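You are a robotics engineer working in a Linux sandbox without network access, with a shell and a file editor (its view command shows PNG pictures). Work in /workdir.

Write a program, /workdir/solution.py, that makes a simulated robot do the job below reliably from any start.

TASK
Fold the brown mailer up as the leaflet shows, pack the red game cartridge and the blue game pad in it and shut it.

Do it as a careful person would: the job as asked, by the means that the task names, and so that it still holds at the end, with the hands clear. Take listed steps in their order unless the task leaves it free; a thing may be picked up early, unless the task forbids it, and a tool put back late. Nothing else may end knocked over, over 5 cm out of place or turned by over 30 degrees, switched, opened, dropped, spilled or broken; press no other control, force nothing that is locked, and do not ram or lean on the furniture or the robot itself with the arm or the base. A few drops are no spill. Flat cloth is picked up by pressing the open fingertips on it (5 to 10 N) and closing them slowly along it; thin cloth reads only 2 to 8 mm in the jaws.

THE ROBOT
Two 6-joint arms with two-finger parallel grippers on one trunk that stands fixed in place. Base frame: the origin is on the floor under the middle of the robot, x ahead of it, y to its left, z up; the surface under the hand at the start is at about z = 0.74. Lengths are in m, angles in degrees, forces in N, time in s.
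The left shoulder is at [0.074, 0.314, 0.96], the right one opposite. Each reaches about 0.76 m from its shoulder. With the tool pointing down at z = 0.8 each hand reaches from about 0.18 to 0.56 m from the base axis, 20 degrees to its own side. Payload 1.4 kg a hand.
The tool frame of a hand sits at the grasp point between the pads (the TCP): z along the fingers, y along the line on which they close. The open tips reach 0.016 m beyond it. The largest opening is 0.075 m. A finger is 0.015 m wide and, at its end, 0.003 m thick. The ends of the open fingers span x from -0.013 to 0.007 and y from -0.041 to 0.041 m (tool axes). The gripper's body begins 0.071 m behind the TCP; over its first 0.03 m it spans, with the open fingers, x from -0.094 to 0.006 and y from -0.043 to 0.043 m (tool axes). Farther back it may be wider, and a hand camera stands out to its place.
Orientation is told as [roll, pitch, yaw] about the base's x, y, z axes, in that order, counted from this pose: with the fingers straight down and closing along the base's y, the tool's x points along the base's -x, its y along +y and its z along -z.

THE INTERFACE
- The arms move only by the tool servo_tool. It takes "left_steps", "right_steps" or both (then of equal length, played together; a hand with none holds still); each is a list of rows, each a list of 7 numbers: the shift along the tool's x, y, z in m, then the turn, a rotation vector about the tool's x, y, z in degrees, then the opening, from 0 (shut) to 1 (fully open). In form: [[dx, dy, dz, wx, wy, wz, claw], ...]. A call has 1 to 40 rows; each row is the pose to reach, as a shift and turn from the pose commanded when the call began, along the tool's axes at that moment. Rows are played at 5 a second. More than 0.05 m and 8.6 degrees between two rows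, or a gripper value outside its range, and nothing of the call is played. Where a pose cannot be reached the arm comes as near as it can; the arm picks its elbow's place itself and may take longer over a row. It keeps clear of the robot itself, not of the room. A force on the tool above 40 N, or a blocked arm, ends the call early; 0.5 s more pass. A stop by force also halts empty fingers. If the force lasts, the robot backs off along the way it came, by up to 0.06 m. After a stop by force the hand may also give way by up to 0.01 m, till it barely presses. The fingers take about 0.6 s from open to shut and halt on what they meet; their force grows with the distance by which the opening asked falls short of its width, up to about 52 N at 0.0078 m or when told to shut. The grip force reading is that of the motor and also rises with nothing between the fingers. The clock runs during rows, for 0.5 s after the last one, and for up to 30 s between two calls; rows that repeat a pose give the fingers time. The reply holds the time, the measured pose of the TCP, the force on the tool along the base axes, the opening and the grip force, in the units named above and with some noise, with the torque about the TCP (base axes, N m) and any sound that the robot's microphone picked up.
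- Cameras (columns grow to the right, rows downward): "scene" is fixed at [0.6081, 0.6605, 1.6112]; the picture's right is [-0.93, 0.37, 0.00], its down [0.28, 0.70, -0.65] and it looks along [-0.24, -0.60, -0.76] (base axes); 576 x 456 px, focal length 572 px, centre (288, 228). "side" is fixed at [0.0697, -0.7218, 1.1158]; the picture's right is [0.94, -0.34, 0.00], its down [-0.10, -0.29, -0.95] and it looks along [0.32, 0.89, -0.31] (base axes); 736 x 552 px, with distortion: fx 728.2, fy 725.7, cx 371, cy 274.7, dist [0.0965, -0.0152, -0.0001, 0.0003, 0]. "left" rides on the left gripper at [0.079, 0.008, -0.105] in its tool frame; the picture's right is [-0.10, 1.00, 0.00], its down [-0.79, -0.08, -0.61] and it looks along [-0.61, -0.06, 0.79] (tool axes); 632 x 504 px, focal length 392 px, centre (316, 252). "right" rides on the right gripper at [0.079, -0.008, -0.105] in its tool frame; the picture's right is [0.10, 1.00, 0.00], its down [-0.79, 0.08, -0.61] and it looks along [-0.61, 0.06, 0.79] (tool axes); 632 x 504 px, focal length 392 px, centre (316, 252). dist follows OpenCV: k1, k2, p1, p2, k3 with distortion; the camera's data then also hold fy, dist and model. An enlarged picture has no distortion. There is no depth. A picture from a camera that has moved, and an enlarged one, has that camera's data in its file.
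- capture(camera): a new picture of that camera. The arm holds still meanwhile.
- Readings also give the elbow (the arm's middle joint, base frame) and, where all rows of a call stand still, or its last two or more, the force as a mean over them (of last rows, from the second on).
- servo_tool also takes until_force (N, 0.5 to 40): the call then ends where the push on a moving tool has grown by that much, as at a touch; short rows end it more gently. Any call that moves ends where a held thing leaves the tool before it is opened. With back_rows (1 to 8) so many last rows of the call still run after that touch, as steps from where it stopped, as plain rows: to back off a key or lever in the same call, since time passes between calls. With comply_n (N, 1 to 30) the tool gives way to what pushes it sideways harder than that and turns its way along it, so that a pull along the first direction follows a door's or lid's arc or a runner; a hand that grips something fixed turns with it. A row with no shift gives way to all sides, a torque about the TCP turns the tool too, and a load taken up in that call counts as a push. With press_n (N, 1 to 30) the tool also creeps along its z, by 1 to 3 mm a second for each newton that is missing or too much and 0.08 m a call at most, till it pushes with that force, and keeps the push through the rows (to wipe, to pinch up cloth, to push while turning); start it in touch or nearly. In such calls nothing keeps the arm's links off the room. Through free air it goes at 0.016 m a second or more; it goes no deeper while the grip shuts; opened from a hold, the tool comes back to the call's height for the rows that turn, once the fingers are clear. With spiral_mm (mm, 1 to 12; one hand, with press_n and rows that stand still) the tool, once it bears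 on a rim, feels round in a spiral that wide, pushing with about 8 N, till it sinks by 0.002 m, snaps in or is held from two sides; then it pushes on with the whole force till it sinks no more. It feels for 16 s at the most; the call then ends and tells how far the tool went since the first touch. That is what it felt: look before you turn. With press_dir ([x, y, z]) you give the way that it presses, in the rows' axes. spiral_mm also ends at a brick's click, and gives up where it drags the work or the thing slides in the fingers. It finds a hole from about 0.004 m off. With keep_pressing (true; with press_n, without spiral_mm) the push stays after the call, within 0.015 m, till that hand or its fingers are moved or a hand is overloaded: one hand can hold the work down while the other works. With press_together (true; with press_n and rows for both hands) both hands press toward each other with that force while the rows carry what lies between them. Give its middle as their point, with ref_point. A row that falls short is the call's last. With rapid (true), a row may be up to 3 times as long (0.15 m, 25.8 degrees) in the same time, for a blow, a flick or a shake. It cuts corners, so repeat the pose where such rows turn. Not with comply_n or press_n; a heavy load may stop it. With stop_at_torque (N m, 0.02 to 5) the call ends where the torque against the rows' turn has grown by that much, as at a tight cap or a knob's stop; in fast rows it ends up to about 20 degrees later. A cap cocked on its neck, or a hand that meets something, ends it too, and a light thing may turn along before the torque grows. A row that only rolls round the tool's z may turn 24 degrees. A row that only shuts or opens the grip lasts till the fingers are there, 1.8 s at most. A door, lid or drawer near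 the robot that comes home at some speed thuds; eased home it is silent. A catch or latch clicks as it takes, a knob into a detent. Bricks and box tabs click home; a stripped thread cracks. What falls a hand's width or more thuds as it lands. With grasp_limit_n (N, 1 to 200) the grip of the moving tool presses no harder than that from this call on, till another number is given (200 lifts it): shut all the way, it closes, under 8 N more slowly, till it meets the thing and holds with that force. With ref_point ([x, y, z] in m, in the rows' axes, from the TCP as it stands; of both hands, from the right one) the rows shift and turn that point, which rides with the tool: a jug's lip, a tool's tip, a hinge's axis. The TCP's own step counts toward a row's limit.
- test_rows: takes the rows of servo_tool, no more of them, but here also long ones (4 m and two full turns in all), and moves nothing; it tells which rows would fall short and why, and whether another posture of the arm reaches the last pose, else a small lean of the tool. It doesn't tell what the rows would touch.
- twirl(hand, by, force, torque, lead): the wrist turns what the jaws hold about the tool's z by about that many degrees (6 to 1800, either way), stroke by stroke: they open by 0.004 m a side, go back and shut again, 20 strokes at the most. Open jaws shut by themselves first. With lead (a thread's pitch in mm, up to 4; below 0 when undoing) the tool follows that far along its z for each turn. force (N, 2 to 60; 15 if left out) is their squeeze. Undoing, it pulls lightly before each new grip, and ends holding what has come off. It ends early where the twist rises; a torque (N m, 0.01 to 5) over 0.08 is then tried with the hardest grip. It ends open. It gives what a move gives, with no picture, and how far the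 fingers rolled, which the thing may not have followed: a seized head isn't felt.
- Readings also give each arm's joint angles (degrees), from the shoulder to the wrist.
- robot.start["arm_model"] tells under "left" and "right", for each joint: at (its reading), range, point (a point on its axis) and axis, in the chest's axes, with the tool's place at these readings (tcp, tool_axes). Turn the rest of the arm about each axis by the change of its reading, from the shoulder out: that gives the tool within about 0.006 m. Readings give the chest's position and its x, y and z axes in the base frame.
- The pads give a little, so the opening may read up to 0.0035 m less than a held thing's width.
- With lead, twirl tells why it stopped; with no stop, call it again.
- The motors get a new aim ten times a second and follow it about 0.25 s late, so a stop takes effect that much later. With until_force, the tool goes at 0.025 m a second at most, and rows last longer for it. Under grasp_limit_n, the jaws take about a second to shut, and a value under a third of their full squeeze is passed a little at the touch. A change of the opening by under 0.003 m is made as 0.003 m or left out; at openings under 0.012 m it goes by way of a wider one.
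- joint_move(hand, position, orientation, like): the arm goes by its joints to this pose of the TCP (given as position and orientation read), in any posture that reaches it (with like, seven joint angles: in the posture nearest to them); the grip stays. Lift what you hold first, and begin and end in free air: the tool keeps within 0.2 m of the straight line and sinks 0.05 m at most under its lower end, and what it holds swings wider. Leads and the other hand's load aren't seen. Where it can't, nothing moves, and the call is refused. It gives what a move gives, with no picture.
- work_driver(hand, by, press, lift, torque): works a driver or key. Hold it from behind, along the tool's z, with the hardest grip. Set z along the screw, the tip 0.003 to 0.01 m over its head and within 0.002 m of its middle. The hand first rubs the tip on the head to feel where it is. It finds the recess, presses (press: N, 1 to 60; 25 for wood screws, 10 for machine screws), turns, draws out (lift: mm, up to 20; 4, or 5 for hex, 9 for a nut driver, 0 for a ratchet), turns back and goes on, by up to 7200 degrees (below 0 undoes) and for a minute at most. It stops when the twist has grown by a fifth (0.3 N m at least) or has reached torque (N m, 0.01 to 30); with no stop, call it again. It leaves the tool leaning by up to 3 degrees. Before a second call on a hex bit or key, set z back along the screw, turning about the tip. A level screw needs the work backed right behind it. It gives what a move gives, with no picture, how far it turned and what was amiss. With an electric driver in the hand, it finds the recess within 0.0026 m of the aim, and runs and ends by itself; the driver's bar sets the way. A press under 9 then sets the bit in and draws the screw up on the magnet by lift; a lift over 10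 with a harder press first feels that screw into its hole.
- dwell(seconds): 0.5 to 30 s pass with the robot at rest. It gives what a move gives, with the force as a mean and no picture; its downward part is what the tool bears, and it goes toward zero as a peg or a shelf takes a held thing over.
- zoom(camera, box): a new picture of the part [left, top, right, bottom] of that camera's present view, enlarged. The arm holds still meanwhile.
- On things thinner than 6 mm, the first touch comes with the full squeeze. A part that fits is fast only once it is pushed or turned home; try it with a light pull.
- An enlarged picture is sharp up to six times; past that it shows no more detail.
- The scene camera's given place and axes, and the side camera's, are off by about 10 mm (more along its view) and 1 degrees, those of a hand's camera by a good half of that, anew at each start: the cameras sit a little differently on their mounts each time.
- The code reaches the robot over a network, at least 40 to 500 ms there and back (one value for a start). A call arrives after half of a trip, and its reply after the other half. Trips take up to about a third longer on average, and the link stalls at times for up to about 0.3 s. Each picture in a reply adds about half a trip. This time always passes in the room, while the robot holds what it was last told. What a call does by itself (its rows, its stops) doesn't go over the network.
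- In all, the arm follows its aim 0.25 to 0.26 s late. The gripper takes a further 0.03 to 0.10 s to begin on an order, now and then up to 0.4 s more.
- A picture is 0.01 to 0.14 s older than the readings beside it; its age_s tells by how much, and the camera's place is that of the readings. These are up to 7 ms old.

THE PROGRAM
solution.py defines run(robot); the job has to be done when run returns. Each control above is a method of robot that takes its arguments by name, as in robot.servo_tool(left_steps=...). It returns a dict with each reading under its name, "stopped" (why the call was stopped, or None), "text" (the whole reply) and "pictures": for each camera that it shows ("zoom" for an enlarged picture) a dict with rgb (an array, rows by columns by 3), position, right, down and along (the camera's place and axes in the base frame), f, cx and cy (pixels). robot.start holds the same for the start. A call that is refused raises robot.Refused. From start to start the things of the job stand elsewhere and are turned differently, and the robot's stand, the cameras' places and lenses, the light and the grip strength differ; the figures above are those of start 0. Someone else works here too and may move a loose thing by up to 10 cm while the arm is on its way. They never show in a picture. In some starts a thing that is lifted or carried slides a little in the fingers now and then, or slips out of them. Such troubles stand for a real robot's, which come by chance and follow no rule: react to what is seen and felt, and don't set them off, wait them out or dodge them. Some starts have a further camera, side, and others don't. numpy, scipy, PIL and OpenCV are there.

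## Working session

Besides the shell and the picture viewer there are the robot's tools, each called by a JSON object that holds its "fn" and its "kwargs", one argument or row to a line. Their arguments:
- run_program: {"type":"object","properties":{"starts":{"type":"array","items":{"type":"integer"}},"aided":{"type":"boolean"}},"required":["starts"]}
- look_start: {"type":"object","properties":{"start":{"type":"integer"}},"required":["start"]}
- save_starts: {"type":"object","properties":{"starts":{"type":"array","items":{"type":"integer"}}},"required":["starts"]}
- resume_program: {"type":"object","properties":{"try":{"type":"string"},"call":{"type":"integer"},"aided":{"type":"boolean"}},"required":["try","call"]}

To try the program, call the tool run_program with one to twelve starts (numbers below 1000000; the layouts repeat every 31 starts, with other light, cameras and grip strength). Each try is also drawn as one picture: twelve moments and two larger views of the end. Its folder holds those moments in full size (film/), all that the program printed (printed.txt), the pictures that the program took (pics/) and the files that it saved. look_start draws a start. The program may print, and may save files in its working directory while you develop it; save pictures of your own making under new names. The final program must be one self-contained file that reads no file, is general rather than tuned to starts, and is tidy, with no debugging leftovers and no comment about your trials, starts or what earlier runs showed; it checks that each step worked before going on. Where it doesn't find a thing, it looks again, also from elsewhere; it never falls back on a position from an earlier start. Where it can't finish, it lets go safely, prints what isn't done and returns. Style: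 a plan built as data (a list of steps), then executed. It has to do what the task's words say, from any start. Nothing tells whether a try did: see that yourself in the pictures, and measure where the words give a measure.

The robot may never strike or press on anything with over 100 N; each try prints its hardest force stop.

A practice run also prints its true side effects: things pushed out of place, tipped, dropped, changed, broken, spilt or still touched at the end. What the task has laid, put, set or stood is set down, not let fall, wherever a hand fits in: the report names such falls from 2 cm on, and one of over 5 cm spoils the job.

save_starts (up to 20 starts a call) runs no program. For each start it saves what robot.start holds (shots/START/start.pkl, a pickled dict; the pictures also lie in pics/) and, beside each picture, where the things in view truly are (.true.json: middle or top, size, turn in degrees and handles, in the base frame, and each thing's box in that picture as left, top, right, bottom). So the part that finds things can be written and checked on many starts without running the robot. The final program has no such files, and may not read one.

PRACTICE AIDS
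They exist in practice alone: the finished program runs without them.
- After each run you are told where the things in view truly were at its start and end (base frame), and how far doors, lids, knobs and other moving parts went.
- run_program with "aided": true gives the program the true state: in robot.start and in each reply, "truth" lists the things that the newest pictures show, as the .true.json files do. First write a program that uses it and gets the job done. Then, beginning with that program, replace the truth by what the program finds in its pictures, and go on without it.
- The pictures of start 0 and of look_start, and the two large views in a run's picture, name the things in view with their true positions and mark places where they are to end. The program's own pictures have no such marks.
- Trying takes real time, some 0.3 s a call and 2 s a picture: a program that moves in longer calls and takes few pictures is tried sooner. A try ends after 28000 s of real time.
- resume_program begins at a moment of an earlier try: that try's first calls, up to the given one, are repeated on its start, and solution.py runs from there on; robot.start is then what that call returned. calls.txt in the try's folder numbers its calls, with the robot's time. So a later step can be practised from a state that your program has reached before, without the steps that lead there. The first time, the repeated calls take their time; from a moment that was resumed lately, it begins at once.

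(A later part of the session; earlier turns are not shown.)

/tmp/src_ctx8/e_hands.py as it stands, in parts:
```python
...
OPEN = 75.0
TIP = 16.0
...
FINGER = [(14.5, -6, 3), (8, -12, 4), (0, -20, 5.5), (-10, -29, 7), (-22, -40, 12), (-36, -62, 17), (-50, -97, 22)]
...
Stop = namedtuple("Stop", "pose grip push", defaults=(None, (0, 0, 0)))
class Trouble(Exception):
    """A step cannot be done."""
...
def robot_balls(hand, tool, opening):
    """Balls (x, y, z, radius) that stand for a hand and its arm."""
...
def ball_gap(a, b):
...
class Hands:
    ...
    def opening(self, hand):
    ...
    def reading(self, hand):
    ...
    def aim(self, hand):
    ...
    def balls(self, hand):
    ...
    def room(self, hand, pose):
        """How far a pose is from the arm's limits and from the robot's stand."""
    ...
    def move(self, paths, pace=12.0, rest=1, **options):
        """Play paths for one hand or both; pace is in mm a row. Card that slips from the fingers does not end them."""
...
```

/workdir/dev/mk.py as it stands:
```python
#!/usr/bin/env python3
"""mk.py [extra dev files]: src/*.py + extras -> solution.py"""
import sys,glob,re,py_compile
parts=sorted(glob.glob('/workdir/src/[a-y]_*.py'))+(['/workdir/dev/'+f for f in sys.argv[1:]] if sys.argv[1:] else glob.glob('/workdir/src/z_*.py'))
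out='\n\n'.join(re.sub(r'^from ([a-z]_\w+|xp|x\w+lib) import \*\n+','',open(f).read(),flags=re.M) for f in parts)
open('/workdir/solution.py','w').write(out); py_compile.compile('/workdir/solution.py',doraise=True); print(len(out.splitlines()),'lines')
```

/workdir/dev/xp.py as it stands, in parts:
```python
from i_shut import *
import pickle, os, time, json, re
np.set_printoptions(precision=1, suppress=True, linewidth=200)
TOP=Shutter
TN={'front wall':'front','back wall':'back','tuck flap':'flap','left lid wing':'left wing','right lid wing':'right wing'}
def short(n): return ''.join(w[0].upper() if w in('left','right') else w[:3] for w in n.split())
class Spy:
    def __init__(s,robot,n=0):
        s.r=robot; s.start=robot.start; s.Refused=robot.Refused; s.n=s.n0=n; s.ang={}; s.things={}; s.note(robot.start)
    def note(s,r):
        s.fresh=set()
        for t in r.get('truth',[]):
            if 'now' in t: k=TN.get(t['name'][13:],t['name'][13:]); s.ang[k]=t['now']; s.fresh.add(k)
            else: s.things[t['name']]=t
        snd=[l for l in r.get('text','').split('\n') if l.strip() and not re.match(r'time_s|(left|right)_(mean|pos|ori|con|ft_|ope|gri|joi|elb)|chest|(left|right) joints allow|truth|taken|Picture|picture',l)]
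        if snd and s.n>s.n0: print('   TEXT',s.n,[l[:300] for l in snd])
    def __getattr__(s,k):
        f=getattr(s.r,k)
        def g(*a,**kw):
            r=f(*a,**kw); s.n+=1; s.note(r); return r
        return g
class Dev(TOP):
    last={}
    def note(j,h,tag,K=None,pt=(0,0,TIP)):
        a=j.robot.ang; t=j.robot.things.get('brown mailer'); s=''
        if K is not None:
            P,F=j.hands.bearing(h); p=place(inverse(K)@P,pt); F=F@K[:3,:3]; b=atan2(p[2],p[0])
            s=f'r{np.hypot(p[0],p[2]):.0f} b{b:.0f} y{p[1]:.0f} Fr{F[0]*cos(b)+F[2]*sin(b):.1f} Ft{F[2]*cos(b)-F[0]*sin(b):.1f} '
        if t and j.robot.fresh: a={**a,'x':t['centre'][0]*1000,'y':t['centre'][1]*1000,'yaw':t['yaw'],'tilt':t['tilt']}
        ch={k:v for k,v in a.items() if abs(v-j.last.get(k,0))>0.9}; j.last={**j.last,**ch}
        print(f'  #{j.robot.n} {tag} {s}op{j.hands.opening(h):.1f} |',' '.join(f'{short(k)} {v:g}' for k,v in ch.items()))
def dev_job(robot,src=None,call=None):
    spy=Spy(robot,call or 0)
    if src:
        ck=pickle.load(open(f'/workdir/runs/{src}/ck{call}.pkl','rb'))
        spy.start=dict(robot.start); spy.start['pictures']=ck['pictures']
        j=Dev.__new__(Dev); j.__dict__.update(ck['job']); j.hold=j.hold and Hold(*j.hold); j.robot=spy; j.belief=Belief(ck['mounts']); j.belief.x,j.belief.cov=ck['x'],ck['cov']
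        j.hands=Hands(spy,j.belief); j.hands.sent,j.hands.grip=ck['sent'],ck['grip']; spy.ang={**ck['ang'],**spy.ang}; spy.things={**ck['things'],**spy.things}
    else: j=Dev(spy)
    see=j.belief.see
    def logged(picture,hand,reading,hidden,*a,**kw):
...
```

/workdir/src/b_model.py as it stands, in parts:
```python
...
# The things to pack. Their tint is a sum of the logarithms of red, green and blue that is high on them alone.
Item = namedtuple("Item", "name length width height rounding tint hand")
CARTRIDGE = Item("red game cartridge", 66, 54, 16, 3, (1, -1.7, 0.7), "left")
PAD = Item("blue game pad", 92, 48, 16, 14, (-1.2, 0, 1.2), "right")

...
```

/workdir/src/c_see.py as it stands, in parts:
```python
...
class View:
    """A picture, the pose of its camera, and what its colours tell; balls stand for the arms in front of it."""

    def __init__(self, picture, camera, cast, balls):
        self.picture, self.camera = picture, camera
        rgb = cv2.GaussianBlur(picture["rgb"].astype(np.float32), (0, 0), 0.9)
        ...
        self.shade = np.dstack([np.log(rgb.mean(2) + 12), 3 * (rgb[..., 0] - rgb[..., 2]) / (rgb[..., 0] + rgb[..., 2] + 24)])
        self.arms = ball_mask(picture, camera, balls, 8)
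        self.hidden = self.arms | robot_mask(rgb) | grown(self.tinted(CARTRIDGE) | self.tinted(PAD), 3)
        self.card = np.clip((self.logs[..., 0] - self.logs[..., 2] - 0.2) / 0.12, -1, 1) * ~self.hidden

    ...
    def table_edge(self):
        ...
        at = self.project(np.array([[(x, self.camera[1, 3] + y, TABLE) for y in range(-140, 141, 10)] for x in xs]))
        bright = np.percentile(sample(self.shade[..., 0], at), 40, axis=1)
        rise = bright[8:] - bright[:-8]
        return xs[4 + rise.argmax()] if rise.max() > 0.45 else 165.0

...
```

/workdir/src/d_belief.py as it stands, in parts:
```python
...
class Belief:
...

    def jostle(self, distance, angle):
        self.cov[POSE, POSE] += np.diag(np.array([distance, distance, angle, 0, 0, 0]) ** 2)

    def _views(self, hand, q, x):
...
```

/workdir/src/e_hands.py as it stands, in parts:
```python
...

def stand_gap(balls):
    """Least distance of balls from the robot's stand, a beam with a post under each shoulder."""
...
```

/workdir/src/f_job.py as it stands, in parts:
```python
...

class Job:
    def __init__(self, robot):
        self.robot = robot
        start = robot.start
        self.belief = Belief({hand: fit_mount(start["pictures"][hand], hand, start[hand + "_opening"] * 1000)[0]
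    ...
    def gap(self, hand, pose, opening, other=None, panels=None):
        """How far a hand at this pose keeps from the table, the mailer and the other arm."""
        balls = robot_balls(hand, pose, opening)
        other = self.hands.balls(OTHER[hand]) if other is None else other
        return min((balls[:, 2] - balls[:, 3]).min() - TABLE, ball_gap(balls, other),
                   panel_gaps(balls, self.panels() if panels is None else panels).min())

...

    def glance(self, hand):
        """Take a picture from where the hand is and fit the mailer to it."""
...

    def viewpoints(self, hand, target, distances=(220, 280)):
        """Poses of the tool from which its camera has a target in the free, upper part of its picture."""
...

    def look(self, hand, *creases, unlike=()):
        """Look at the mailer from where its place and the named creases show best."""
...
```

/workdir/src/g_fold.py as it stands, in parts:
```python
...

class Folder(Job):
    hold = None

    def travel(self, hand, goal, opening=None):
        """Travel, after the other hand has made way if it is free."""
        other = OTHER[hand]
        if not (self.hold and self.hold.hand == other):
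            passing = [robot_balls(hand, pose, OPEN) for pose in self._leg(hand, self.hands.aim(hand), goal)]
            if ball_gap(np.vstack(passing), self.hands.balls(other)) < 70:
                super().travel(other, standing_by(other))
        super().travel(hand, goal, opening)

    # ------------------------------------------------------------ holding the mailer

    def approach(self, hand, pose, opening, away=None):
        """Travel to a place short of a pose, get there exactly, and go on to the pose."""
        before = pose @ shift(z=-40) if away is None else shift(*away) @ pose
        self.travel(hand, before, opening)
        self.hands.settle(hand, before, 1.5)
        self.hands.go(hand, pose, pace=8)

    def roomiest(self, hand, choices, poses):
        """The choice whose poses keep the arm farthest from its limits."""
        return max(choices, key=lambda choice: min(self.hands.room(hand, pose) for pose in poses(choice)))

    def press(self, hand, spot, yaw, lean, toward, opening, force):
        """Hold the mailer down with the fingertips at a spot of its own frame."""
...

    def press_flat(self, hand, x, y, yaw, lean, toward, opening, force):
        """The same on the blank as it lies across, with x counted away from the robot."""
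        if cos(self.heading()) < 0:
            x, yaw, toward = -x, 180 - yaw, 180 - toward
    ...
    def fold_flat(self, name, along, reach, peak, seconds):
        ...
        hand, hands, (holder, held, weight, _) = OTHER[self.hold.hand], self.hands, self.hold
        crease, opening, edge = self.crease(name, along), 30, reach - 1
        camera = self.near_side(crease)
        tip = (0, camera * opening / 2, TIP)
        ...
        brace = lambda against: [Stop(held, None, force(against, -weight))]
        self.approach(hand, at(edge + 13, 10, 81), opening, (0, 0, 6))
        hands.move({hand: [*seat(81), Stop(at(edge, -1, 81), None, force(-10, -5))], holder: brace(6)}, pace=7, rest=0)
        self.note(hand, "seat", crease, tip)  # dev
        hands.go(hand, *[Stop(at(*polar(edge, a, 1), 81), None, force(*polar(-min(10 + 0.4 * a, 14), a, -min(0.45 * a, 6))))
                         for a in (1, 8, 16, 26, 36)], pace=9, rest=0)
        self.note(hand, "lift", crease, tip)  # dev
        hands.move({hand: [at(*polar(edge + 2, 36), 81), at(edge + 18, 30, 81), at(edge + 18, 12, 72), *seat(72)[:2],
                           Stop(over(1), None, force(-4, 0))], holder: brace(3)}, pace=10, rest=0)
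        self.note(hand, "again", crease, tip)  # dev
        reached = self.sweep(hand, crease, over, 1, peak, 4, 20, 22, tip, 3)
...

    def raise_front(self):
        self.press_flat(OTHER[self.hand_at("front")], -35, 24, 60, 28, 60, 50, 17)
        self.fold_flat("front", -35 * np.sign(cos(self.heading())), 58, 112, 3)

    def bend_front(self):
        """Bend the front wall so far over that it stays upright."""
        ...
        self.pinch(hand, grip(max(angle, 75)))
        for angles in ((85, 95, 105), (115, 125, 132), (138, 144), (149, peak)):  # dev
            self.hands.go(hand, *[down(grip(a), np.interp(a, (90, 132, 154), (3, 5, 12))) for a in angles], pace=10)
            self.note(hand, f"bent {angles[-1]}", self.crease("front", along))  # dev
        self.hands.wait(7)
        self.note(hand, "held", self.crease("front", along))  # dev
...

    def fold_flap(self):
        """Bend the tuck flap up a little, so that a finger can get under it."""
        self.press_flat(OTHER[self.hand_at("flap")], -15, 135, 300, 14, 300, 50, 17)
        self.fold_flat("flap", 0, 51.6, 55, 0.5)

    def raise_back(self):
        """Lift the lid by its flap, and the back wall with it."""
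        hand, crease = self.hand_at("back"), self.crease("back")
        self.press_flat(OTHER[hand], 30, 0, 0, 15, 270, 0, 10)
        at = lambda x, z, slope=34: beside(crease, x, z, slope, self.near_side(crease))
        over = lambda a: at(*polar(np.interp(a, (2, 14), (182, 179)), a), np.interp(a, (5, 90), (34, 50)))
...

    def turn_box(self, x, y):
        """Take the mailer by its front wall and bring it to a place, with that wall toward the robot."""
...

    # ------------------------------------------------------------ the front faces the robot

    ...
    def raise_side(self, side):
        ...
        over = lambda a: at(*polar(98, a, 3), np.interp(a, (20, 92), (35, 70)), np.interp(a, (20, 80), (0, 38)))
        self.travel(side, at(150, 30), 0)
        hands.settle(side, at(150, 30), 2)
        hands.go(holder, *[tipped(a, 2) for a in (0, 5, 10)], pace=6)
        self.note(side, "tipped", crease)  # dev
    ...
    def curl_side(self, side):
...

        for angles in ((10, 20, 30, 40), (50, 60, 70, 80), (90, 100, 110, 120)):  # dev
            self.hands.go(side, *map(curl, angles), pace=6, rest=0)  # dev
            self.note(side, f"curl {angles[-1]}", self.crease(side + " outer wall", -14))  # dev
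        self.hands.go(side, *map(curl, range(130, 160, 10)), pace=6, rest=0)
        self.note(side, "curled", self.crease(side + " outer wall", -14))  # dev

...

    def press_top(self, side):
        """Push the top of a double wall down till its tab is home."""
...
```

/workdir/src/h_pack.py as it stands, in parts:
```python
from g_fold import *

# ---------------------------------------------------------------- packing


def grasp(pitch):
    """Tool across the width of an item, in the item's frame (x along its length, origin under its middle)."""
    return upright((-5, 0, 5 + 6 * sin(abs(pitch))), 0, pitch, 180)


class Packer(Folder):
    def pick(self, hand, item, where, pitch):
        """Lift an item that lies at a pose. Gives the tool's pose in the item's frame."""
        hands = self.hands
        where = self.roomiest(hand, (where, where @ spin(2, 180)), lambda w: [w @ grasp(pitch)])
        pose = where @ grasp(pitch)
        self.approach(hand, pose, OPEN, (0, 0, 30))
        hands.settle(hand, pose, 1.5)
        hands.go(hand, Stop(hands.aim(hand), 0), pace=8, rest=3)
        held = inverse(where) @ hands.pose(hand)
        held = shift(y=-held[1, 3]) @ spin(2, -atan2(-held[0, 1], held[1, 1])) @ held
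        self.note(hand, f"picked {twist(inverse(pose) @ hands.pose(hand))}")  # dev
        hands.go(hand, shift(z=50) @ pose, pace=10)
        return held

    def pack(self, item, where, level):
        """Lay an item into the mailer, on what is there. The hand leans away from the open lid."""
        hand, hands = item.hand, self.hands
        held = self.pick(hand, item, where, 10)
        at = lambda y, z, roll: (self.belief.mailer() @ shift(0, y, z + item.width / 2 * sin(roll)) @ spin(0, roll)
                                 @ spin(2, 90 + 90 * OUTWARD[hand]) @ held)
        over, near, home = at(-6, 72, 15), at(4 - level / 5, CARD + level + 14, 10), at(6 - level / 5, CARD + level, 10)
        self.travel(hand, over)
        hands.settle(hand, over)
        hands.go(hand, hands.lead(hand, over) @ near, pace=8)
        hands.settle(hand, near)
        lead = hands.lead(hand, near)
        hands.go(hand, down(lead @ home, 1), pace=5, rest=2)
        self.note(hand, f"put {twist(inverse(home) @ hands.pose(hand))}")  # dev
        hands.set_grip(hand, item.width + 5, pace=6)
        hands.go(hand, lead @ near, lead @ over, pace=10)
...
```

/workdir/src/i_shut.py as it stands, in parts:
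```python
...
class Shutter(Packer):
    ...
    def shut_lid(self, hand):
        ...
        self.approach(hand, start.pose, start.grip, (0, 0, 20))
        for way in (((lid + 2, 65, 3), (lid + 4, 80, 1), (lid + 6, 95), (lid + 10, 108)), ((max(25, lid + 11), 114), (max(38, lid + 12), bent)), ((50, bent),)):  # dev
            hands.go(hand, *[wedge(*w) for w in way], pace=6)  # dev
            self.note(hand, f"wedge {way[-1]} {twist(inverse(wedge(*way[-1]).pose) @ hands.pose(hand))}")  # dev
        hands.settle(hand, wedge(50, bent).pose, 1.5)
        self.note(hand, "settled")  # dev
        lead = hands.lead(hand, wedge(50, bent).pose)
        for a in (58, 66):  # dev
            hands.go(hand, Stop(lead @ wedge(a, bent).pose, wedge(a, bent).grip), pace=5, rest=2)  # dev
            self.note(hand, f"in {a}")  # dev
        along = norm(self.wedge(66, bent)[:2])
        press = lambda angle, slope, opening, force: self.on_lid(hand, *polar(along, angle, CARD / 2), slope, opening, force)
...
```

View /workdir/pics/m.png

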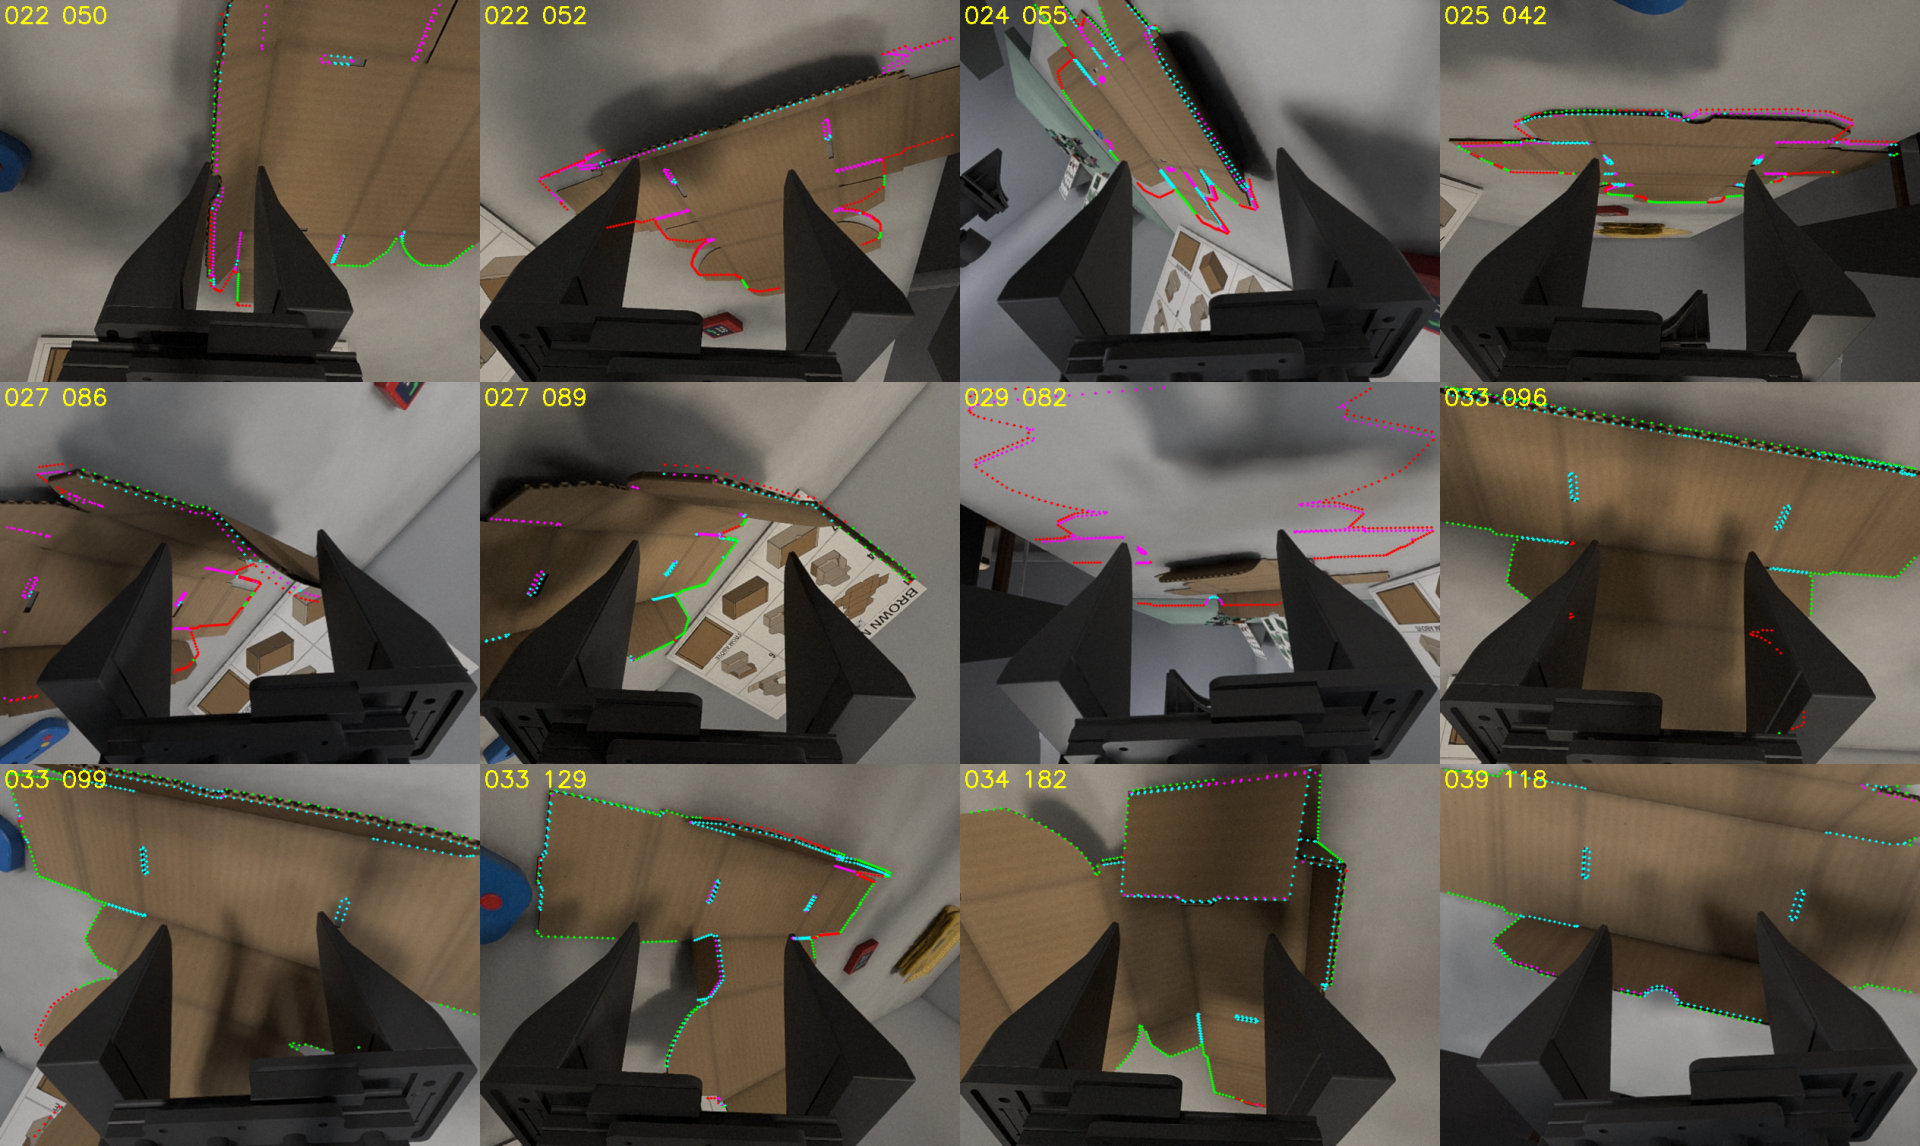

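```bash
cd /workdir && python3 - <<'EOF'
def sub(p,*pairs):
    s=open(p).read()
    for a,b in zip(pairs[::2],pairs[1::2]):
        assert s.count(a)==1,(p,a,s.count(a)); s=s.replace(a,b)
    open(p,'w').write(s)
def cut(p,a,b,new):
    s=open(p).read(); i=s.index(a); j=s.index(b,i) if b else len(s); open(p,'w').write(s[:i]+new+s[j:])
open('dev/ed.py','w').write('''def sub(p,*pairs):
    s=open(p).read()
    for a,b in zip(pairs[::2],pairs[1::2]):
        assert s.count(a)==1,(p,a,s.count(a)); s=s.replace(a,b)
    open(p,'w').write(s)
def cut(p,a,b,new):
    s=open(p).read(); i=s.index(a); j=s.index(b,i) if b else len(s); open(p,'w').write(s[:i]+new+s[j:])
''')
sub('src/c_see.py','''balls stand for the arms in front of it."""

    def __init__(self, picture, camera, cast, balls):
        self.picture, self.camera = picture, camera''','''arms marks where the robot is in front."""

    def __init__(self, picture, camera, cast, arms):
        self.picture, self.camera, self.arms = picture, camera, arms''',
'''        self.arms = ball_mask(picture, camera, balls, 8)
''','',
'''        bright = np.percentile(sample(self.shade[..., 0], at), 40, axis=1)
        rise = bright[8:] - bright[:-8]
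''','''        bright, free = sample(self.shade[..., 0], at), sample(np.float32(self.arms), at) < 0.5
        rise = np.array([np.percentile(np.r_[0, (far - near)[both]], 60) * (both.sum() > 6)
                         for near, far, both in zip(bright, bright[8:], free[:-8] & free[8:])])
        rise = np.convolve(rise, np.ones(5) / 5, "same")
''')
sub('src/e_hands.py','''def stand_gap(balls):''','''def hand_mask(picture, mount, opening):
    """The part of its camera's picture that a hand covers."""
    slices = [[(x, opening / 2 + y, z) for x in (6, far) for y in (0, t)] for z, far, t in [(TIP, -6, 3), *FINGER]]
    parts = [np.array(a + b) * (1, side, 1) for a, b in zip(slices, slices[1:]) for side in (1, -1)]
    mask = np.zeros(picture["rgb"].shape[:2], np.uint8)
    for part in parts + [[(x, y, z) for x in (-5, -98) for y in (-45, 45) for z in (-58, -85)]]:
        cv2.fillConvexPoly(mask, cv2.convexHull(np.int32(pixels(picture, place(inverse(mount), part)))), 1)
    return grown(mask, 6)


def stand_gap(balls):''')

sub('src/f_job.py','''class Job:
    def __init__(self, robot):
        self.robot = robot
''','''class Shifted(Exception):
    """The mailer is not where the step took it to be."""


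class Job:
    def __init__(self, robot):
        self.robot, self.casts, self.edge = robot, {}, 165.0
        self.hold, self.worker = None, "left"
''','''        """How far a hand at this pose keeps from the table, the mailer and the other arm."""''','''        """How far a hand at this pose keeps from the table, the leaflet behind it, the mailer and the other arm."""''',
'''        return min((balls[:, 2] - balls[:, 3]).min() - TABLE, ball_gap(balls, other),
''','''        x, y, z, radius = (balls - (self.edge + 410, 0, TABLE, 0)).T
        return min((z - radius).min() - 8, (np.maximum(0.3 * z - x, abs(y) - 300) - radius).min(), ball_gap(balls, other),
''','''    def travel(self, hand, goal, opening=None):
        """Through free air''','''    def travel(self, hand, goal, opening=None):
        """Through free air to a pose, after the other hand has made way if it is free."""
        other = OTHER[hand]
        if not (self.hold and self.hold.hand == other):
            passing = [robot_balls(hand, pose, OPEN) for pose in self._leg(hand, self.hands.aim(hand), goal)]
            if ball_gap(np.vstack(passing), self.hands.balls(other)) < 70:
                self.go_round(other, standing_by(other))
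        self.go_round(hand, goal, opening)

    def go_round(self, hand, goal, opening=None):
        """Through free air''')
cut('src/f_job.py','    def glance(self, hand)','    def viewpoints','''    def view(self, camera):
        picture, hands = self.hands.snap(camera), self.hands
        if camera in HANDS:
            pose = self.camera(camera)
            arms = (ball_mask(picture, pose, hands.balls(OTHER[camera]), 8)
                    | hand_mask(picture, self.belief.mounts[camera], hands.opening(camera)))
        else:
            pose = camera_pose(picture)
            arms = ball_mask(picture, pose, np.vstack([hands.balls(hand) for hand in HANDS]), 8)
        return View(picture, pose, self.casts.setdefault(camera, colour_cast(picture)), arms)

    def glance(self, hand, doubtful=()):
        """Take a picture from where the hand is and fit the mailer to it."""
        return self.belief.see(self.view(hand), hand, self.hands.reading(hand), doubtful)

''')
cut('src/f_job.py','    def look(self',None,'''    def overlook(self, hand, target, distance=340):
        """A view of a place from as steeply above it as the arm can get."""
        for pose in self.viewpoints(hand, np.array(target), (distance,)):
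            if self.gap(hand, pose, OPEN, robot_balls(OTHER[hand], standing_by(OTHER[hand]), OPEN)) > 25:
                self.travel(hand, pose, OPEN)
                break
        return self.view(hand)

    def overviews(self, hands):
        """Views of the whole table, one after the other."""
        yield self.view("scene")
        for hand in hands:
            for x, y in ((400, 290), (400, 90), (580, 290), (580, 90), (400, 450)):
                yield self.overlook(hand, (x, y * SIDE[hand], TABLE))
            self.stand_by(hand)
            yield self.view("scene")

    def find_mailer(self):
        for hand in HANDS:
            self.stand_by(hand)
        for view in self.overviews(HANDS):
            pose = view.find_mailer(panel_frames(self.belief.x[ANGLES]), range(0, 360, 20))
            if pose is not None:
                self.belief.put(pose, 20, 3)
                return
        raise Trouble("the mailer is nowhere to be seen")

    def take_viewpoint(self, hand, creases, unlike):
        """Go where the named creases, or else the mailer's place, show best; not near the places of earlier pictures."""
        wanted = [crease_index(crease) for crease in creases] or [0, 1, 2]
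        panels, other = self.panels(), self.hands.balls(OTHER[hand])
        target = np.mean([place(panels[PANEL[name]], CORNERS[PANEL[name]].mean(0)) for name in creases or ["base"]], 0)
        lens, now, best = self.robot.start["pictures"][hand], self.hands.aim(hand), []
        own = hand_mask(lens, self.belief.mounts[hand], OPEN)
        for pose in self.viewpoints(hand, target):
            camera = self.camera(hand, pose)
            if self.gap(hand, pose, OPEN, other, panels) > 25 and all(norm(camera[:3, 3] - spot) > 90 for spot in unlike):
                effort = norm(joints_for(hand, pose)[0] - joints_for(hand, now)[0]) / 400
                best.append((self.belief.worth(lens, camera, own | ball_mask(lens, camera, other, 8), wanted) - effort, pose))
        if not best:
            raise Trouble("there is no place to look from")
        self.travel(hand, max(best, key=lambda view: view[0])[1], OPEN)

    def look(self, hand, creases=(), unlike=()):
        """Look at the mailer until a picture fits, doubting more each time. Gives the place of the camera."""
        unlike = list(unlike)
        for attempt in range(4):
            if attempt == 2 and not self.hold:
                self.find_mailer()
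            elif attempt:
                self.belief.jostle(12, 5, 4)
            self.take_viewpoint(hand, creases, unlike)
            unlike.append(self.camera(hand)[:3, 3])
            if (self.glance(hand, creases if attempt < 3 else CREASES) or 0) > FITS:
                return unlike[-1]
        raise Trouble("the mailer does not look as it should")

    def check(self, wanted):
        """Make sure that creases are folded to within their ranges; a doubtful picture calls for another."""
        hand, places, failed = OTHER[self.hold.hand] if self.hold else self.worker, [], False
        for _ in range(3):
            places.append(self.look(hand, list(wanted), places))
            wrong = [name for name, (least, most) in wanted.items() if not least <= self.belief.angle(name) <= most]
            if wrong and failed:
                break
            if not wrong and all(self.belief.doubt(name) < 2.4 for name in wanted):
                return
            failed = bool(wrong)
        if wrong:
            raise Trouble(f"the {wrong[0]} stands at {self.belief.angle(wrong[0]):.0f} degrees")

    def survey(self):
        """Find the table's edge and the mailer, and learn the errors of both arms from it."""
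        edges = []
        for hand in HANDS:
            self.stand_by(hand)
        for hand in HANDS:
            self.travel(hand, upright((250, 210 * SIDE[hand], TABLE + 220)), OPEN)
            edges.append(self.view(hand).table_edge())
        self.edge = max(edges)
        self.find_mailer()
        for hand in HANDS:
            self.look(hand, unlike=[self.look(hand)])
            self.stand_by(hand)
''')
sub('src/d_belief.py','''    def jostle(self, distance, angle):
        self.cov[POSE, POSE] += np.diag(np.array([distance, distance, angle, 0, 0, 0]) ** 2)
''','''    def jostle(self, distance, angle, bend=1.0):
        """The mailer may have shifted, turned and bent by about this much."""
        self.cov[:22, :22] += np.diag(np.r_[distance, distance, angle, 0, 0, 0, [bend] * len(CREASES)] ** 2)
''')

cut('src/g_fold.py','class Folder(Job):','    def roomiest','''class Folder(Job):
    home = None

    # ------------------------------------------------------------ holding the mailer

    def arrive(self, hand, pose, opening):
        """Travel exactly to a pose near the mailer, and see from there that it has not moved."""
        self.worker, was = hand, self.belief.mailer()
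        self.travel(hand, pose, opening)
        self.hands.settle(hand, pose, 1.5)
        self.belief.jostle(1.5, 0.5, 0.5)
        quality = self.glance(hand)
        if quality is not None and quality <= FITS:
            self.look(hand)
        if norm((self.belief.mailer() @ inverse(was) @ pose - pose)[:3, 3]) > self.leeway:
            raise Shifted
        if quality is not None and quality <= FITS:
            self.travel(hand, pose, opening)
            self.hands.settle(hand, pose, 1.5)

    def approach(self, hand, pose, opening, away=None):
        """Arrive short of a pose, and go on to it."""
        self.arrive(hand, pose @ shift(z=-40) if away is None else shift(*away) @ pose, opening)
        self.hands.go(hand, pose, pace=8)

''')
sub('src/g_fold.py','    home = None\n','    home, leeway = None, 2.0\n',
'''    def press_flat(self, hand, x, y, yaw, lean, toward, opening, force):
        """The same on the blank as it lies across, with x counted away from the robot."""
''','''    def press_flat(self, panel, x, y, yaw, lean, toward, opening, force):
        """The same on the blank as it lies across, by the hand that is far from a panel; x counts away from the robot."""
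        hand = OTHER[self.hand_at(panel)]
''',
'''        crease, opening, edge = self.crease(name, along), 30, reach - 1
''','''        crease, opening, edge = self.crease(name, along * np.sign(cos(self.heading()))), 30, reach - 1
''',
'''        self.approach(hand, at(edge + 13, 10, 81), opening, (0, 0, 6))
        hands.move({hand: [*seat(81), Stop(at(edge, -1, 81), None, force(-10, -5))], holder: brace(6)}, pace=7, rest=0)
        self.note(hand, "seat", crease, tip)  # dev
        hands.go(hand, *[Stop(at(*polar(edge, a, 1), 81), None, force(*polar(-min(10 + 0.4 * a, 14), a, -min(0.45 * a, 6))))
                         for a in (1, 8, 16, 26, 36)], pace=9, rest=0)
        self.note(hand, "lift", crease, tip)  # dev
        hands.move({hand: [at(*polar(edge + 2, 36), 81), at(edge + 18, 30, 81), at(edge + 18, 12, 72), *seat(72)[:2],
                           Stop(over(1), None, force(-4, 0))], holder: brace(3)}, pace=10, rest=0)
''','''        self.approach(hand, at(edge + 13, 10, 81), opening, (0, 0, 6))
        hands.move({hand: [*seat(81), Stop(at(edge, -1, 81), None, force(-10, -5))], holder: brace(6)}, pace=7, rest=0)
        self.note(hand, "seat", crease, tip)  # dev
        hands.go(hand, *[Stop(at(*polar(edge, a, 1), 81), None, force(*polar(-min(10 + 0.4 * a, 14), a, -min(0.45 * a, 6))))
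                         for a in (1, 8, 16, 26, 36)], pace=9, rest=0)
        self.note(hand, "lift", crease, tip)  # dev
        hands.move({hand: [at(*polar(edge + 2, 36), 81), at(edge + 18, 30, 81), at(edge + 18, 12, 72), *seat(72)[:2],
                           Stop(over(1), None, force(-4, 0))], holder: brace(3)}, pace=10, rest=0)
''',
'''    def raise_front(self):
        self.press_flat(OTHER[self.hand_at("front")], -35, 24, 60, 28, 60, 50, 17)
        self.fold_flat("front", -35 * np.sign(cos(self.heading())), 58, 112, 3)

''','',
'''        for angles in ((85, 95, 105), (115, 125, 132), (138, 144), (149, peak)):  # dev
            self.hands.go(hand, *[down(grip(a), np.interp(a, (90, 132, 154), (3, 5, 12))) for a in angles], pace=10)
            self.note(hand, f"bent {angles[-1]}", self.crease("front", along))  # dev
''','''        self.hands.go(hand, *[down(grip(a), np.interp(a, (90, 132, 154), (3, 5, 12))) for a in np.linspace(85, peak, 11)], pace=6)
''',
'''    def fold_flap(self):
        """Bend the tuck flap up a little, so that a finger can get under it."""
        self.press_flat(OTHER[self.hand_at("flap")], -15, 135, 300, 14, 300, 50, 17)
        self.fold_flat("flap", 0, 51.6, 55, 0.5)

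''','',
'''        self.press_flat(OTHER[hand], 30, 0, 0, 15, 270, 0, 10)
''','',
'''        self.travel(side, at(150, 30), 0)
        hands.settle(side, at(150, 30), 2)
''','''        self.arrive(side, at(150, 30), 0)
''',
'''        for angles in ((10, 20, 30, 40), (50, 60, 70, 80), (90, 100, 110, 120)):  # dev
            self.hands.go(side, *map(curl, angles), pace=6, rest=0)  # dev
            self.note(side, f"curl {angles[-1]}", self.crease(side + " outer wall", -14))  # dev
        self.hands.go(side, *map(curl, range(130, 160, 10)), pace=6, rest=0)
''','''        self.hands.go(side, *map(curl, range(10, 160, 10)), pace=5, rest=0)
''')
cut('src/g_fold.py','    def turn_box','    # ------------------------------------------------------------ the front faces','''    # ------------------------------------------------------------ moving the mailer

    def across(self):
        """Where the flat blank is worked on: its length across the robot, turned the nearer way."""
        return np.array([max(360, self.edge + 70), 0, 180 * round(self.heading() / 180)])

    def lay_across(self):
        self.home = self.across()
        self.bring_home(12, 4)

    def turn_to_robot(self):
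        self.home = np.array([np.clip(self.edge + 65, 375, 455), 8, -90])
        self.bring_home(12, 4)

    def bring_home(self, distance=35, angle=12):
        """Move the mailer to where it is worked on, if it lies farther from there than this."""
        for _ in range(5):
            start = self.belief.x[:3].copy()
            goal = start if self.home is None else np.r_[self.home[:2], start[2] + wrap(self.home[2] - start[2])]
            if norm(goal[:2] - start[:2]) < distance and abs(goal[2] - start[2]) < angle:
                return
            self.let_go()
            (self.drag if self.belief.angle("front") < 45 else self.lead_by_front)(np.linspace(start, goal, 10))
            self.look(self.worker)
        raise Trouble("the mailer cannot be brought into place")

    def drag(self, way):
        """Slide the flat blank along a way of poses, with the shut fingertips of both hands on it."""
        hands, spots = self.hands, {hand: place(spin(2, -way[:, 2].mean()), (0, 85 * SIDE[hand], 0)) for hand in HANDS}
        tool = lambda hand, pose, stance: upright(place(lying(*pose), spots[hand]), 0, stance[0], stance[1] * SIDE[hand])
        stances = [(28, 110), (28, 135), (40, 135), (40, 160), (52, 150), (60, 165)]
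        paths = {}
        for hand in HANDS:
            rooms = [min(hands.room(hand, shift(z=z) @ tool(hand, pose, stance)) for pose in way[::3] for z in (-9, 25)) for stance in stances]
            paths[hand] = [tool(hand, pose, stances[np.argmax(np.minimum(rooms, 8))]) for pose in way]
        self.travel("right", shift(z=25) @ paths["right"][0], 0)
        self.hold = Hold("right", shift(z=25) @ paths["right"][0], 0, False)
        self.arrive("left", shift(z=25) @ paths["left"][0], 0)
        self.hold = None
        hands.move({hand: [shift(z=6) @ path[0], shift(z=-9) @ path[0]] for hand, path in paths.items()}, pace=6)
        touch = {hand: place(hands.pose(hand), (0, 0, TIP)) - place(path[0], (0, 0, TIP)) for hand, path in paths.items()}
        hands.move({hand: [shift(z=-9) @ pose for pose in path] for hand, path in paths.items()}, pace=8)
        tips = lambda: {hand: place(hands.pose(hand), (0, 0, TIP)) - touch[hand] for hand in HANDS}
        lags = {hand: (place(paths[hand][-1], (0, 0, TIP)) - tip)[:2] for hand, tip in tips().items()}
        hands.move({hand: [shift(*np.clip(lags[hand], -20, 20), -9) @ paths[hand][-1]] for hand in HANDS}, pace=6)
        left, right = tips().values()
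        self.note("left", f"dragged {lags} {(left + right) / 2}")  # dev
        hands.move({hand: [hands.pose(hand), shift(z=40) @ hands.pose(hand)] for hand in HANDS})
        self.belief.put((*(left + right)[:2] / 2, way[:, 2].mean() + atan2(*(left - right)[1::-1]) - 90), 10, 4)
        self.stand_by("right")

    def lead_by_front(self, way):
        """Take the mailer by its front wall and slide it along a way of poses."""
        hand = "left" if cos(way[:, 2].mean()) > 0 else "right"
        grip = self.wall_grip("front", 0, 36, self.belief.angle("front"), OUTWARD[hand], 20)
        self.approach(hand, grip, 24)
        self.pinch(hand, grip)
        held = inverse(self.belief.mailer()) @ self.hands.pose(hand)
        self.hands.go(hand, *[lying(*pose) @ held for pose in way])
        self.hands.settle(hand, lying(*way[-1]) @ held, 2)
        mailer = self.hands.pose(hand) @ inverse(held)
        self.belief.put((*mailer[:2, 3], atan2(mailer[1, 0], mailer[0, 0])), 4, 2)
        self.hold = self.hold._replace(pose=self.hands.aim(hand))
        self.let_go()

''')
sub('src/g_fold.py','''    def press_top(self, side):''','''    def fold_side(self, side):
        """Raise a side, roll it over the ears and lock its tab."""
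        clicks = self.hands.clicks
        self.raise_side(side)
        self.curl_side(side)
        self.squeeze_side(side)
        self.press_top(side)
        if self.hands.clicks == clicks:
            raise Trouble(f"the {side} tab did not click")

    def press_top(self, side):''')
cut('src/i_shut.py','        for way in (((lid','        hands.settle(hand, wedge(50','''        way = ((lid + 2, 65, 3), (lid + 4, 80, 1), (lid + 6, 95), (lid + 10, 108), (max(25, lid + 11), 114), (max(38, lid + 12), bent), (50, bent))
        hands.go(hand, *[wedge(*stop) for stop in way], pace=5)
''')
cut('src/i_shut.py','        for a in (58, 66):  # dev','        along = norm','''        hands.go(hand, *[Stop(lead @ wedge(a, bent).pose, wedge(a, bent).grip) for a in (58, 58, 66)], pace=4, rest=3)
        self.note(hand, "in")  # dev
''')

open('src/h_pack.py','w').write('''from g_fold import *

# ---------------------------------------------------------------- packing

# Ways to take an item, the best first: how far the hand leans, and where along the item its tips are.
GRASPS = [(10, -5), (20, -5), (30, -8), (40, -18), (50, -28), (58, -32)]


def grasp(pitch, along):
    """Tool across the width of an item, in the item's frame."""
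    return upright((along, 0, 5 + 6 * sin(pitch)), 0, pitch, 180)


class Packer(Folder):
    def __init__(self, robot):
        super().__init__(robot)
        self.places, self.carried = {}, None

    def seek(self, item):
        for view in self.overviews([item.hand, OTHER[item.hand]]):
            where = view.find_item(item)
            if where is not None:
                return where
        raise Trouble(f"the {item.name} is nowhere to be seen")

    def way_to_take(self, item, where):
        """The item's frame, turned to suit the arm, and the best grasp that is in reach."""
        rooms = np.array([[min(self.hands.room(item.hand, where @ spin(2, turn) @ grasp(*way) @ shift(z=z)) for z in (0, -70))
                           for turn in (0, 180)] for way in GRASPS])
        best = np.argmax(np.minimum(rooms.max(1), 6))
        return where @ spin(2, 180 * rooms[best].argmax()), GRASPS[best]

    def hover(self, item):
        """Bring the open hand over an item. Gives the item's frame as seen from there, and the grasp."""
        where = self.places.pop(item, None)
        for _ in range(6):
            where, way = self.way_to_take(item, self.seek(item) if where is None else where)
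            pose = where @ grasp(*way) @ shift(z=-70)
            while self.hands.room(item.hand, pose) < 2 and pose[0, 3] > 400:
                pose = shift(-10) @ pose
            self.travel(item.hand, pose, OPEN)
            seen = self.view(item.hand).find_item(item)
            if seen is not None and norm((seen - where)[:3, 3]) < 15:
                self.places[item] = seen
                return self.way_to_take(item, seen)
            where = seen
        raise Trouble(f"the {item.name} does not show from above")

    def pick(self, item, where, way):
        """Take an item just off the table. Gives the tool's pose in the item's frame."""
        hand, hands, pose = item.hand, self.hands, where @ grasp(*way)
        hands.go(hand, shift(z=25) @ pose, pace=15)
        hands.settle(hand, shift(z=25) @ pose, 1.5)
        hands.go(hand, hands.lead(hand, shift(z=25) @ pose) @ pose, pace=8)
        if hands.pose(hand)[2, 3] > pose[2, 3] + 7:
            raise Trouble(f"the fingers came down on the {item.name}")
        hands.settle(hand, pose, 1.5, 2)
        hands.go(hand, Stop(hands.aim(hand), 0), pace=8, rest=3)
        held = inverse(where) @ hands.pose(hand)
        self.carried = item
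        self.note(hand, f"picked {twist(inverse(pose) @ hands.pose(hand))}")  # dev
        self.carry(item, shift(z=20) @ pose)
        return shift(y=-held[1, 3]) @ spin(2, -atan2(-held[0, 1], held[1, 1])) @ held

    def carry(self, item, *stops, **options):
        self.hands.go(item.hand, *stops, **options)
        if not abs(self.hands.opening(item.hand) - item.width + 2) < 6:
            raise Trouble(f"the {item.name} is not in the fingers")

    def set_down(self, item, pose, lead, opening):
        self.carry(item, down(lead @ pose, 1), pace=5, rest=2)
        self.note(item.hand, f"put {twist(inverse(pose) @ self.hands.pose(item.hand))}")  # dev
        self.hands.set_grip(item.hand, opening, pace=6)
        self.carried = None

    def clear_away(self, item):
        """Move an item to where it is in easy reach and clear of all that the mailer will do."""
        hand, hands, goal = item.hand, self.hands, self.across()
        swept = np.vstack([place(lying(*pose), RIM_POINT[::6]) for pose in np.linspace(self.belief.x[:3], goal, 9)])
        free = lambda spot: min(norm(swept[:, :2] - spot).min() - 85, norm(spot - goal[:2]) - 325)
        where, way = self.hover(item)
        if free(where[:2, 3]) < 0 or way != GRASPS[0]:
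            spots = [np.array((x, y * SIDE[hand])) for x in np.arange(goal[0], 541, 20) for y in range(340, item.farthest, 20)]
            spot = max(spots, key=lambda spot: min(free(spot), 10) - norm(spot - where[:2, 3]) / 50)
            held = self.pick(item, where, way)
            pose = self.roomiest(hand, [lying(*spot, yaw) @ held for yaw in (0, 30 * SIDE[hand])], lambda pose: [pose])
            self.carry(item, *self._leg(hand, hands.aim(hand), shift(z=20) @ pose), pace=25)
            hands.settle(hand, shift(z=20) @ pose, 2)
            self.set_down(item, pose, hands.lead(hand, shift(z=20) @ pose), OPEN)
            self.places[item] = pose @ inverse(held)
            if free(self.hover(item)[0][:2, 3]) < min(free(spot), 0) - 15:
                raise Trouble(f"the {item.name} is still in the way")
        self.stand_by(hand)

    def pack(self, item):
        """Lay an item into the mailer, on what is there. The hand leans away from the open lid."""
        hand, hands, level = item.hand, self.hands, item.level
        if self.hover(item)[1] != GRASPS[0]:
            self.clear_away(item)
        held = self.pick(item, *self.hover(item))
        at = lambda x, y, z, roll: (self.belief.mailer() @ shift(x * OUTWARD[hand], y, z + item.width / 2 * sin(roll))
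                                    @ spin(0, roll) @ spin(2, 90 + 90 * OUTWARD[hand]) @ held)
        over, near = at(0, -6, 72, 15), at(0, 2 - level / 5, CARD + level + 14, 10)
        self.carry(item, *self._leg(hand, hands.aim(hand), at(190, -6, 20, 15)), at(165, -6, 75, 15), over, pace=25)
        hands.settle(hand, over)
        self.carry(item, hands.lead(hand, over) @ near, pace=8)
        hands.settle(hand, near)
        lead = hands.lead(hand, near)
        self.set_down(item, at(0, 4 - level / 5, CARD + level, 10), lead, item.width + 5)
        hands.go(hand, lead @ near, lead @ over, pace=10)
        self.places.pop(item)
        self.belief.jostle(2, 1)

    def check_packed(self, item):
        """Make sure that an item lies within the walls."""
        for hand in (item.hand, OTHER[item.hand]):
            view = self.overlook(hand, self.spot(0, -10, 20), 230)
            self.belief.see(view, hand, self.hands.reading(hand))
            points = view.on_plane(np.argwhere(view.tinted(item, 0.4) & ~view.arms)[:, ::-1], TABLE + CARD + item.level + 12)
            points = place(inverse(self.belief.mailer()), points)[:, :2]
            inside = points[(abs(points) < (78, 52)).all(1)]
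            self.note(hand, f"packed {len(inside)} of {(norm(points) < 140).sum()} area {len(inside) > 3 and cv2.contourArea(cv2.convexHull(np.float32(inside)))}")  # dev
            if len(inside) > 0.9 * (norm(points) < 140).sum() + 50:
                if cv2.contourArea(cv2.convexHull(np.float32(inside))) > 0.5 * item.length * item.width:
                    return
        raise Trouble(f"the {item.name} is not in the mailer")
''')
sub('src/b_model.py','''Item = namedtuple("Item", "name length width height rounding tint hand")''','''# An item is laid aside up to some way from the middle of the table, and is packed at some level.
Item = namedtuple("Item", "name length width height rounding tint hand farthest level")''','0.7), "left")','0.7), "left", 490, 0)','1.2), "right")','1.2), "right", 390, 16)')

open('src/j_plan.py','w').write('''from i_shut import *

# ---------------------------------------------------------------- the plan

# A step holds the mailer with one hand (or not), works on it, and checks what came of it.
Step = namedtuple("Step", "name hold work check")


def folded(**ranges):
    return call("check", {name.replace("_", " "): angles for name, angles in ranges.items()})


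ON_LID = call("press_flat", "flap", x=-15, y=135, yaw=300, lean=14, toward=300, opening=50, force=17)
ON_BASE = call("press_flat", "front", x=-35, y=24, yaw=60, lean=28, toward=60, opening=50, force=17)
ON_MIDDLE = call("press_flat", "back", x=30, y=0, yaw=0, lean=15, toward=270, opening=0, force=10)
BY_FRONT = call("hold_wall", "left", "front", along=62, radius=36, pitch=38)
BY_BACK = call("hold_wall", "left", "back", along=71, radius=48, pitch=-47)
BY_RIGHT_SIDE = call("hold_side", "right")
BY_FRONT_WITH = {hand: call("hold_wall", hand, "front", along=42, radius=40, pitch=28) for hand in HANDS}
BEHIND = call("back_up", "right")
EAR, WING, LOCKED = (62, 110), (82, 125), (78, 102)

PLAN = [
    Step("find the mailer", None, call("survey"), None),
    Step("clear the cartridge away", None, call("clear_away", CARTRIDGE), None),
    Step("clear the pad away", None, call("clear_away", PAD), None),
    Step("lay the blank across", None, call("lay_across"), None),
    Step("lift the flap's edge", ON_LID, call("fold_flat", "flap", along=0, reach=FLAP, peak=55, seconds=0.5), folded(flap=(20, 60))),
    Step("raise the front wall", ON_BASE, call("fold_flat", "front", along=-35, reach=58, peak=112, seconds=3), folded(front=(48, 100))),
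    Step("bend the front wall upright", None, call("bend_front"),
         folded(front=(83, 100), left_front_ear=(-45, 45), right_front_ear=(-45, 45))),
    Step("raise the back wall", ON_MIDDLE, call("raise_back"), folded(back=(38, 95))),
    Step("turn the mailer to the robot", None, call("turn_to_robot"), None),
    Step("bend the back wall upright", None, call("bend_back", "left"), folded(back=(66, 95))),
    Step("fold the right front ear in", BY_FRONT, call("fold_ear", "right", "front"), folded(right_front_ear=EAR)),
    Step("fold the right back ear in", BY_BACK, call("fold_ear", "right", "back"), folded(right_back_ear=EAR)),
    Step("fold the right side", BY_BACK, call("fold_side", "right"), folded(right_outer_wall=LOCKED)),
    Step("fold the left front ear in", BY_RIGHT_SIDE, call("fold_ear", "left", "front"), folded(left_front_ear=EAR)),
    Step("fold the left back ear in", BY_RIGHT_SIDE, call("fold_ear", "left", "back"), folded(left_back_ear=EAR)),
    Step("fold the left side", BY_RIGHT_SIDE, call("fold_side", "left"), folded(left_outer_wall=LOCKED)),
    Step("pack the cartridge", None, call("pack", CARTRIDGE), call("check_packed", CARTRIDGE)),
    Step("pack the pad", None, call("pack", PAD), call("check_packed", PAD)),
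    Step("fold the right wing in", BY_FRONT_WITH["left"], call("fold_wing", "right"), folded(right_wing=WING)),
    Step("fold the left wing in", BY_FRONT_WITH["right"], call("fold_wing", "left"), folded(left_wing=WING)),
    Step("bend the flap in", None, call("bend_flap", "left"), folded(flap=(45, 95), lid=(-15, 30))),
    Step("shut the lid", BEHIND, call("shut_lid", "left"), folded(lid=(82, 100))),
]


class Worker(Shutter):
    """Carries steps out, and tries again where they fail."""
    holding = None

    def carry_out(self, step):
        failures, self.leeway = 0, 2.0
        while True:
            try:
                if not (failures and self.is_done(step)):
                    self.attempt(step)
                return
            except Shifted:
                self.leeway *= 1.5
            except (Trouble, self.robot.Refused) as trouble:
                failures += 1
                print(f"{step.name}: {trouble}")
                if failures == 4:
                    raise
                self.withdraw()

    def attempt(self, step):
        if step.hold is not self.holding or not self.hold:
            self.let_go()
            self.bring_home()
            self.holding = step.hold
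            if step.hold:
                step.hold(self)
                self.belief.jostle(2, 1)
        step.work(self)
        if step.check:
            step.check(self)

    def is_done(self, step):
        """Whether a step that failed has had its effect all the same."""
        try:
            if step.check:
                step.check(self)
            return bool(step.check)
        except Trouble:
            return False

    def withdraw(self):
        """Let go of everything and bring both hands clear."""
        hands = self.hands
        if self.carried:
            hand, self.carried = self.carried.hand, None
            if hands.opening(hand) > 30:
                hands.go(hand, shift(z=TABLE + TIP + 4 - hands.pose(hand)[2, 3]) @ hands.pose(hand), pace=6)
            hands.set_grip(hand, min(hands.opening(hand) + 8, OPEN), pace=6)
        for hand in sorted(HANDS, key=lambda hand: bool(self.hold) and hand == self.hold.hand):
            if self.hold and hand == self.hold.hand:
                self.let_go()
            elif hands.opening(hand) > hands.grip[hand] + 1.5:
                hands.set_grip(hand, min(hands.opening(hand) + 15, OPEN))
            self.stand_by(hand)
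        self.belief.jostle(5, 3, 3)
''')
open('src/z_run.py','w').write('''from j_plan import *

def run(robot):
    worker, done = Worker(robot), 0
    try:
        for step in PLAN:
            worker.carry_out(step)
            done += 1
    except (Trouble, robot.Refused):
        print("Not done:", "; ".join(step.name for step in PLAN[done:]))
    try:
        worker.withdraw()
    except (Trouble, robot.Refused) as trouble:
        print("The hands could not be brought clear:", trouble)
    if done == len(PLAN):
        print("The mailer is folded, packed and shut.")
''')
open('dev/mk.py','w').write('''#!/usr/bin/env python3
"""mk.py [extra dev files]: src/*.py + extras -> solution.py"""
import sys,glob,re,py_compile
parts=sorted(glob.glob('/workdir/src/[a-y]_*.py'))+(['/workdir/dev/'+f for f in sys.argv[1:]] if sys.argv[1:] else glob.glob('/workdir/src/z_*.py'))
out='\\n\\n'.join(re.sub(r'^from ([a-z]_\\w+|xp|xq|x\\w+lib) import \\*\\n+','',open(f).read(),flags=re.M) for f in parts)
if not sys.argv[1:]: out=''.join(l for l in out.splitlines(True) if not l.rstrip().endswith('# dev'))
open('/workdir/solution.py','w').write(out); py_compile.compile('/workdir/solution.py',doraise=True); print(len(out.splitlines()),'lines')
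''')
EOF
python3 dev/mk.py
```

```text
1858 lines
```

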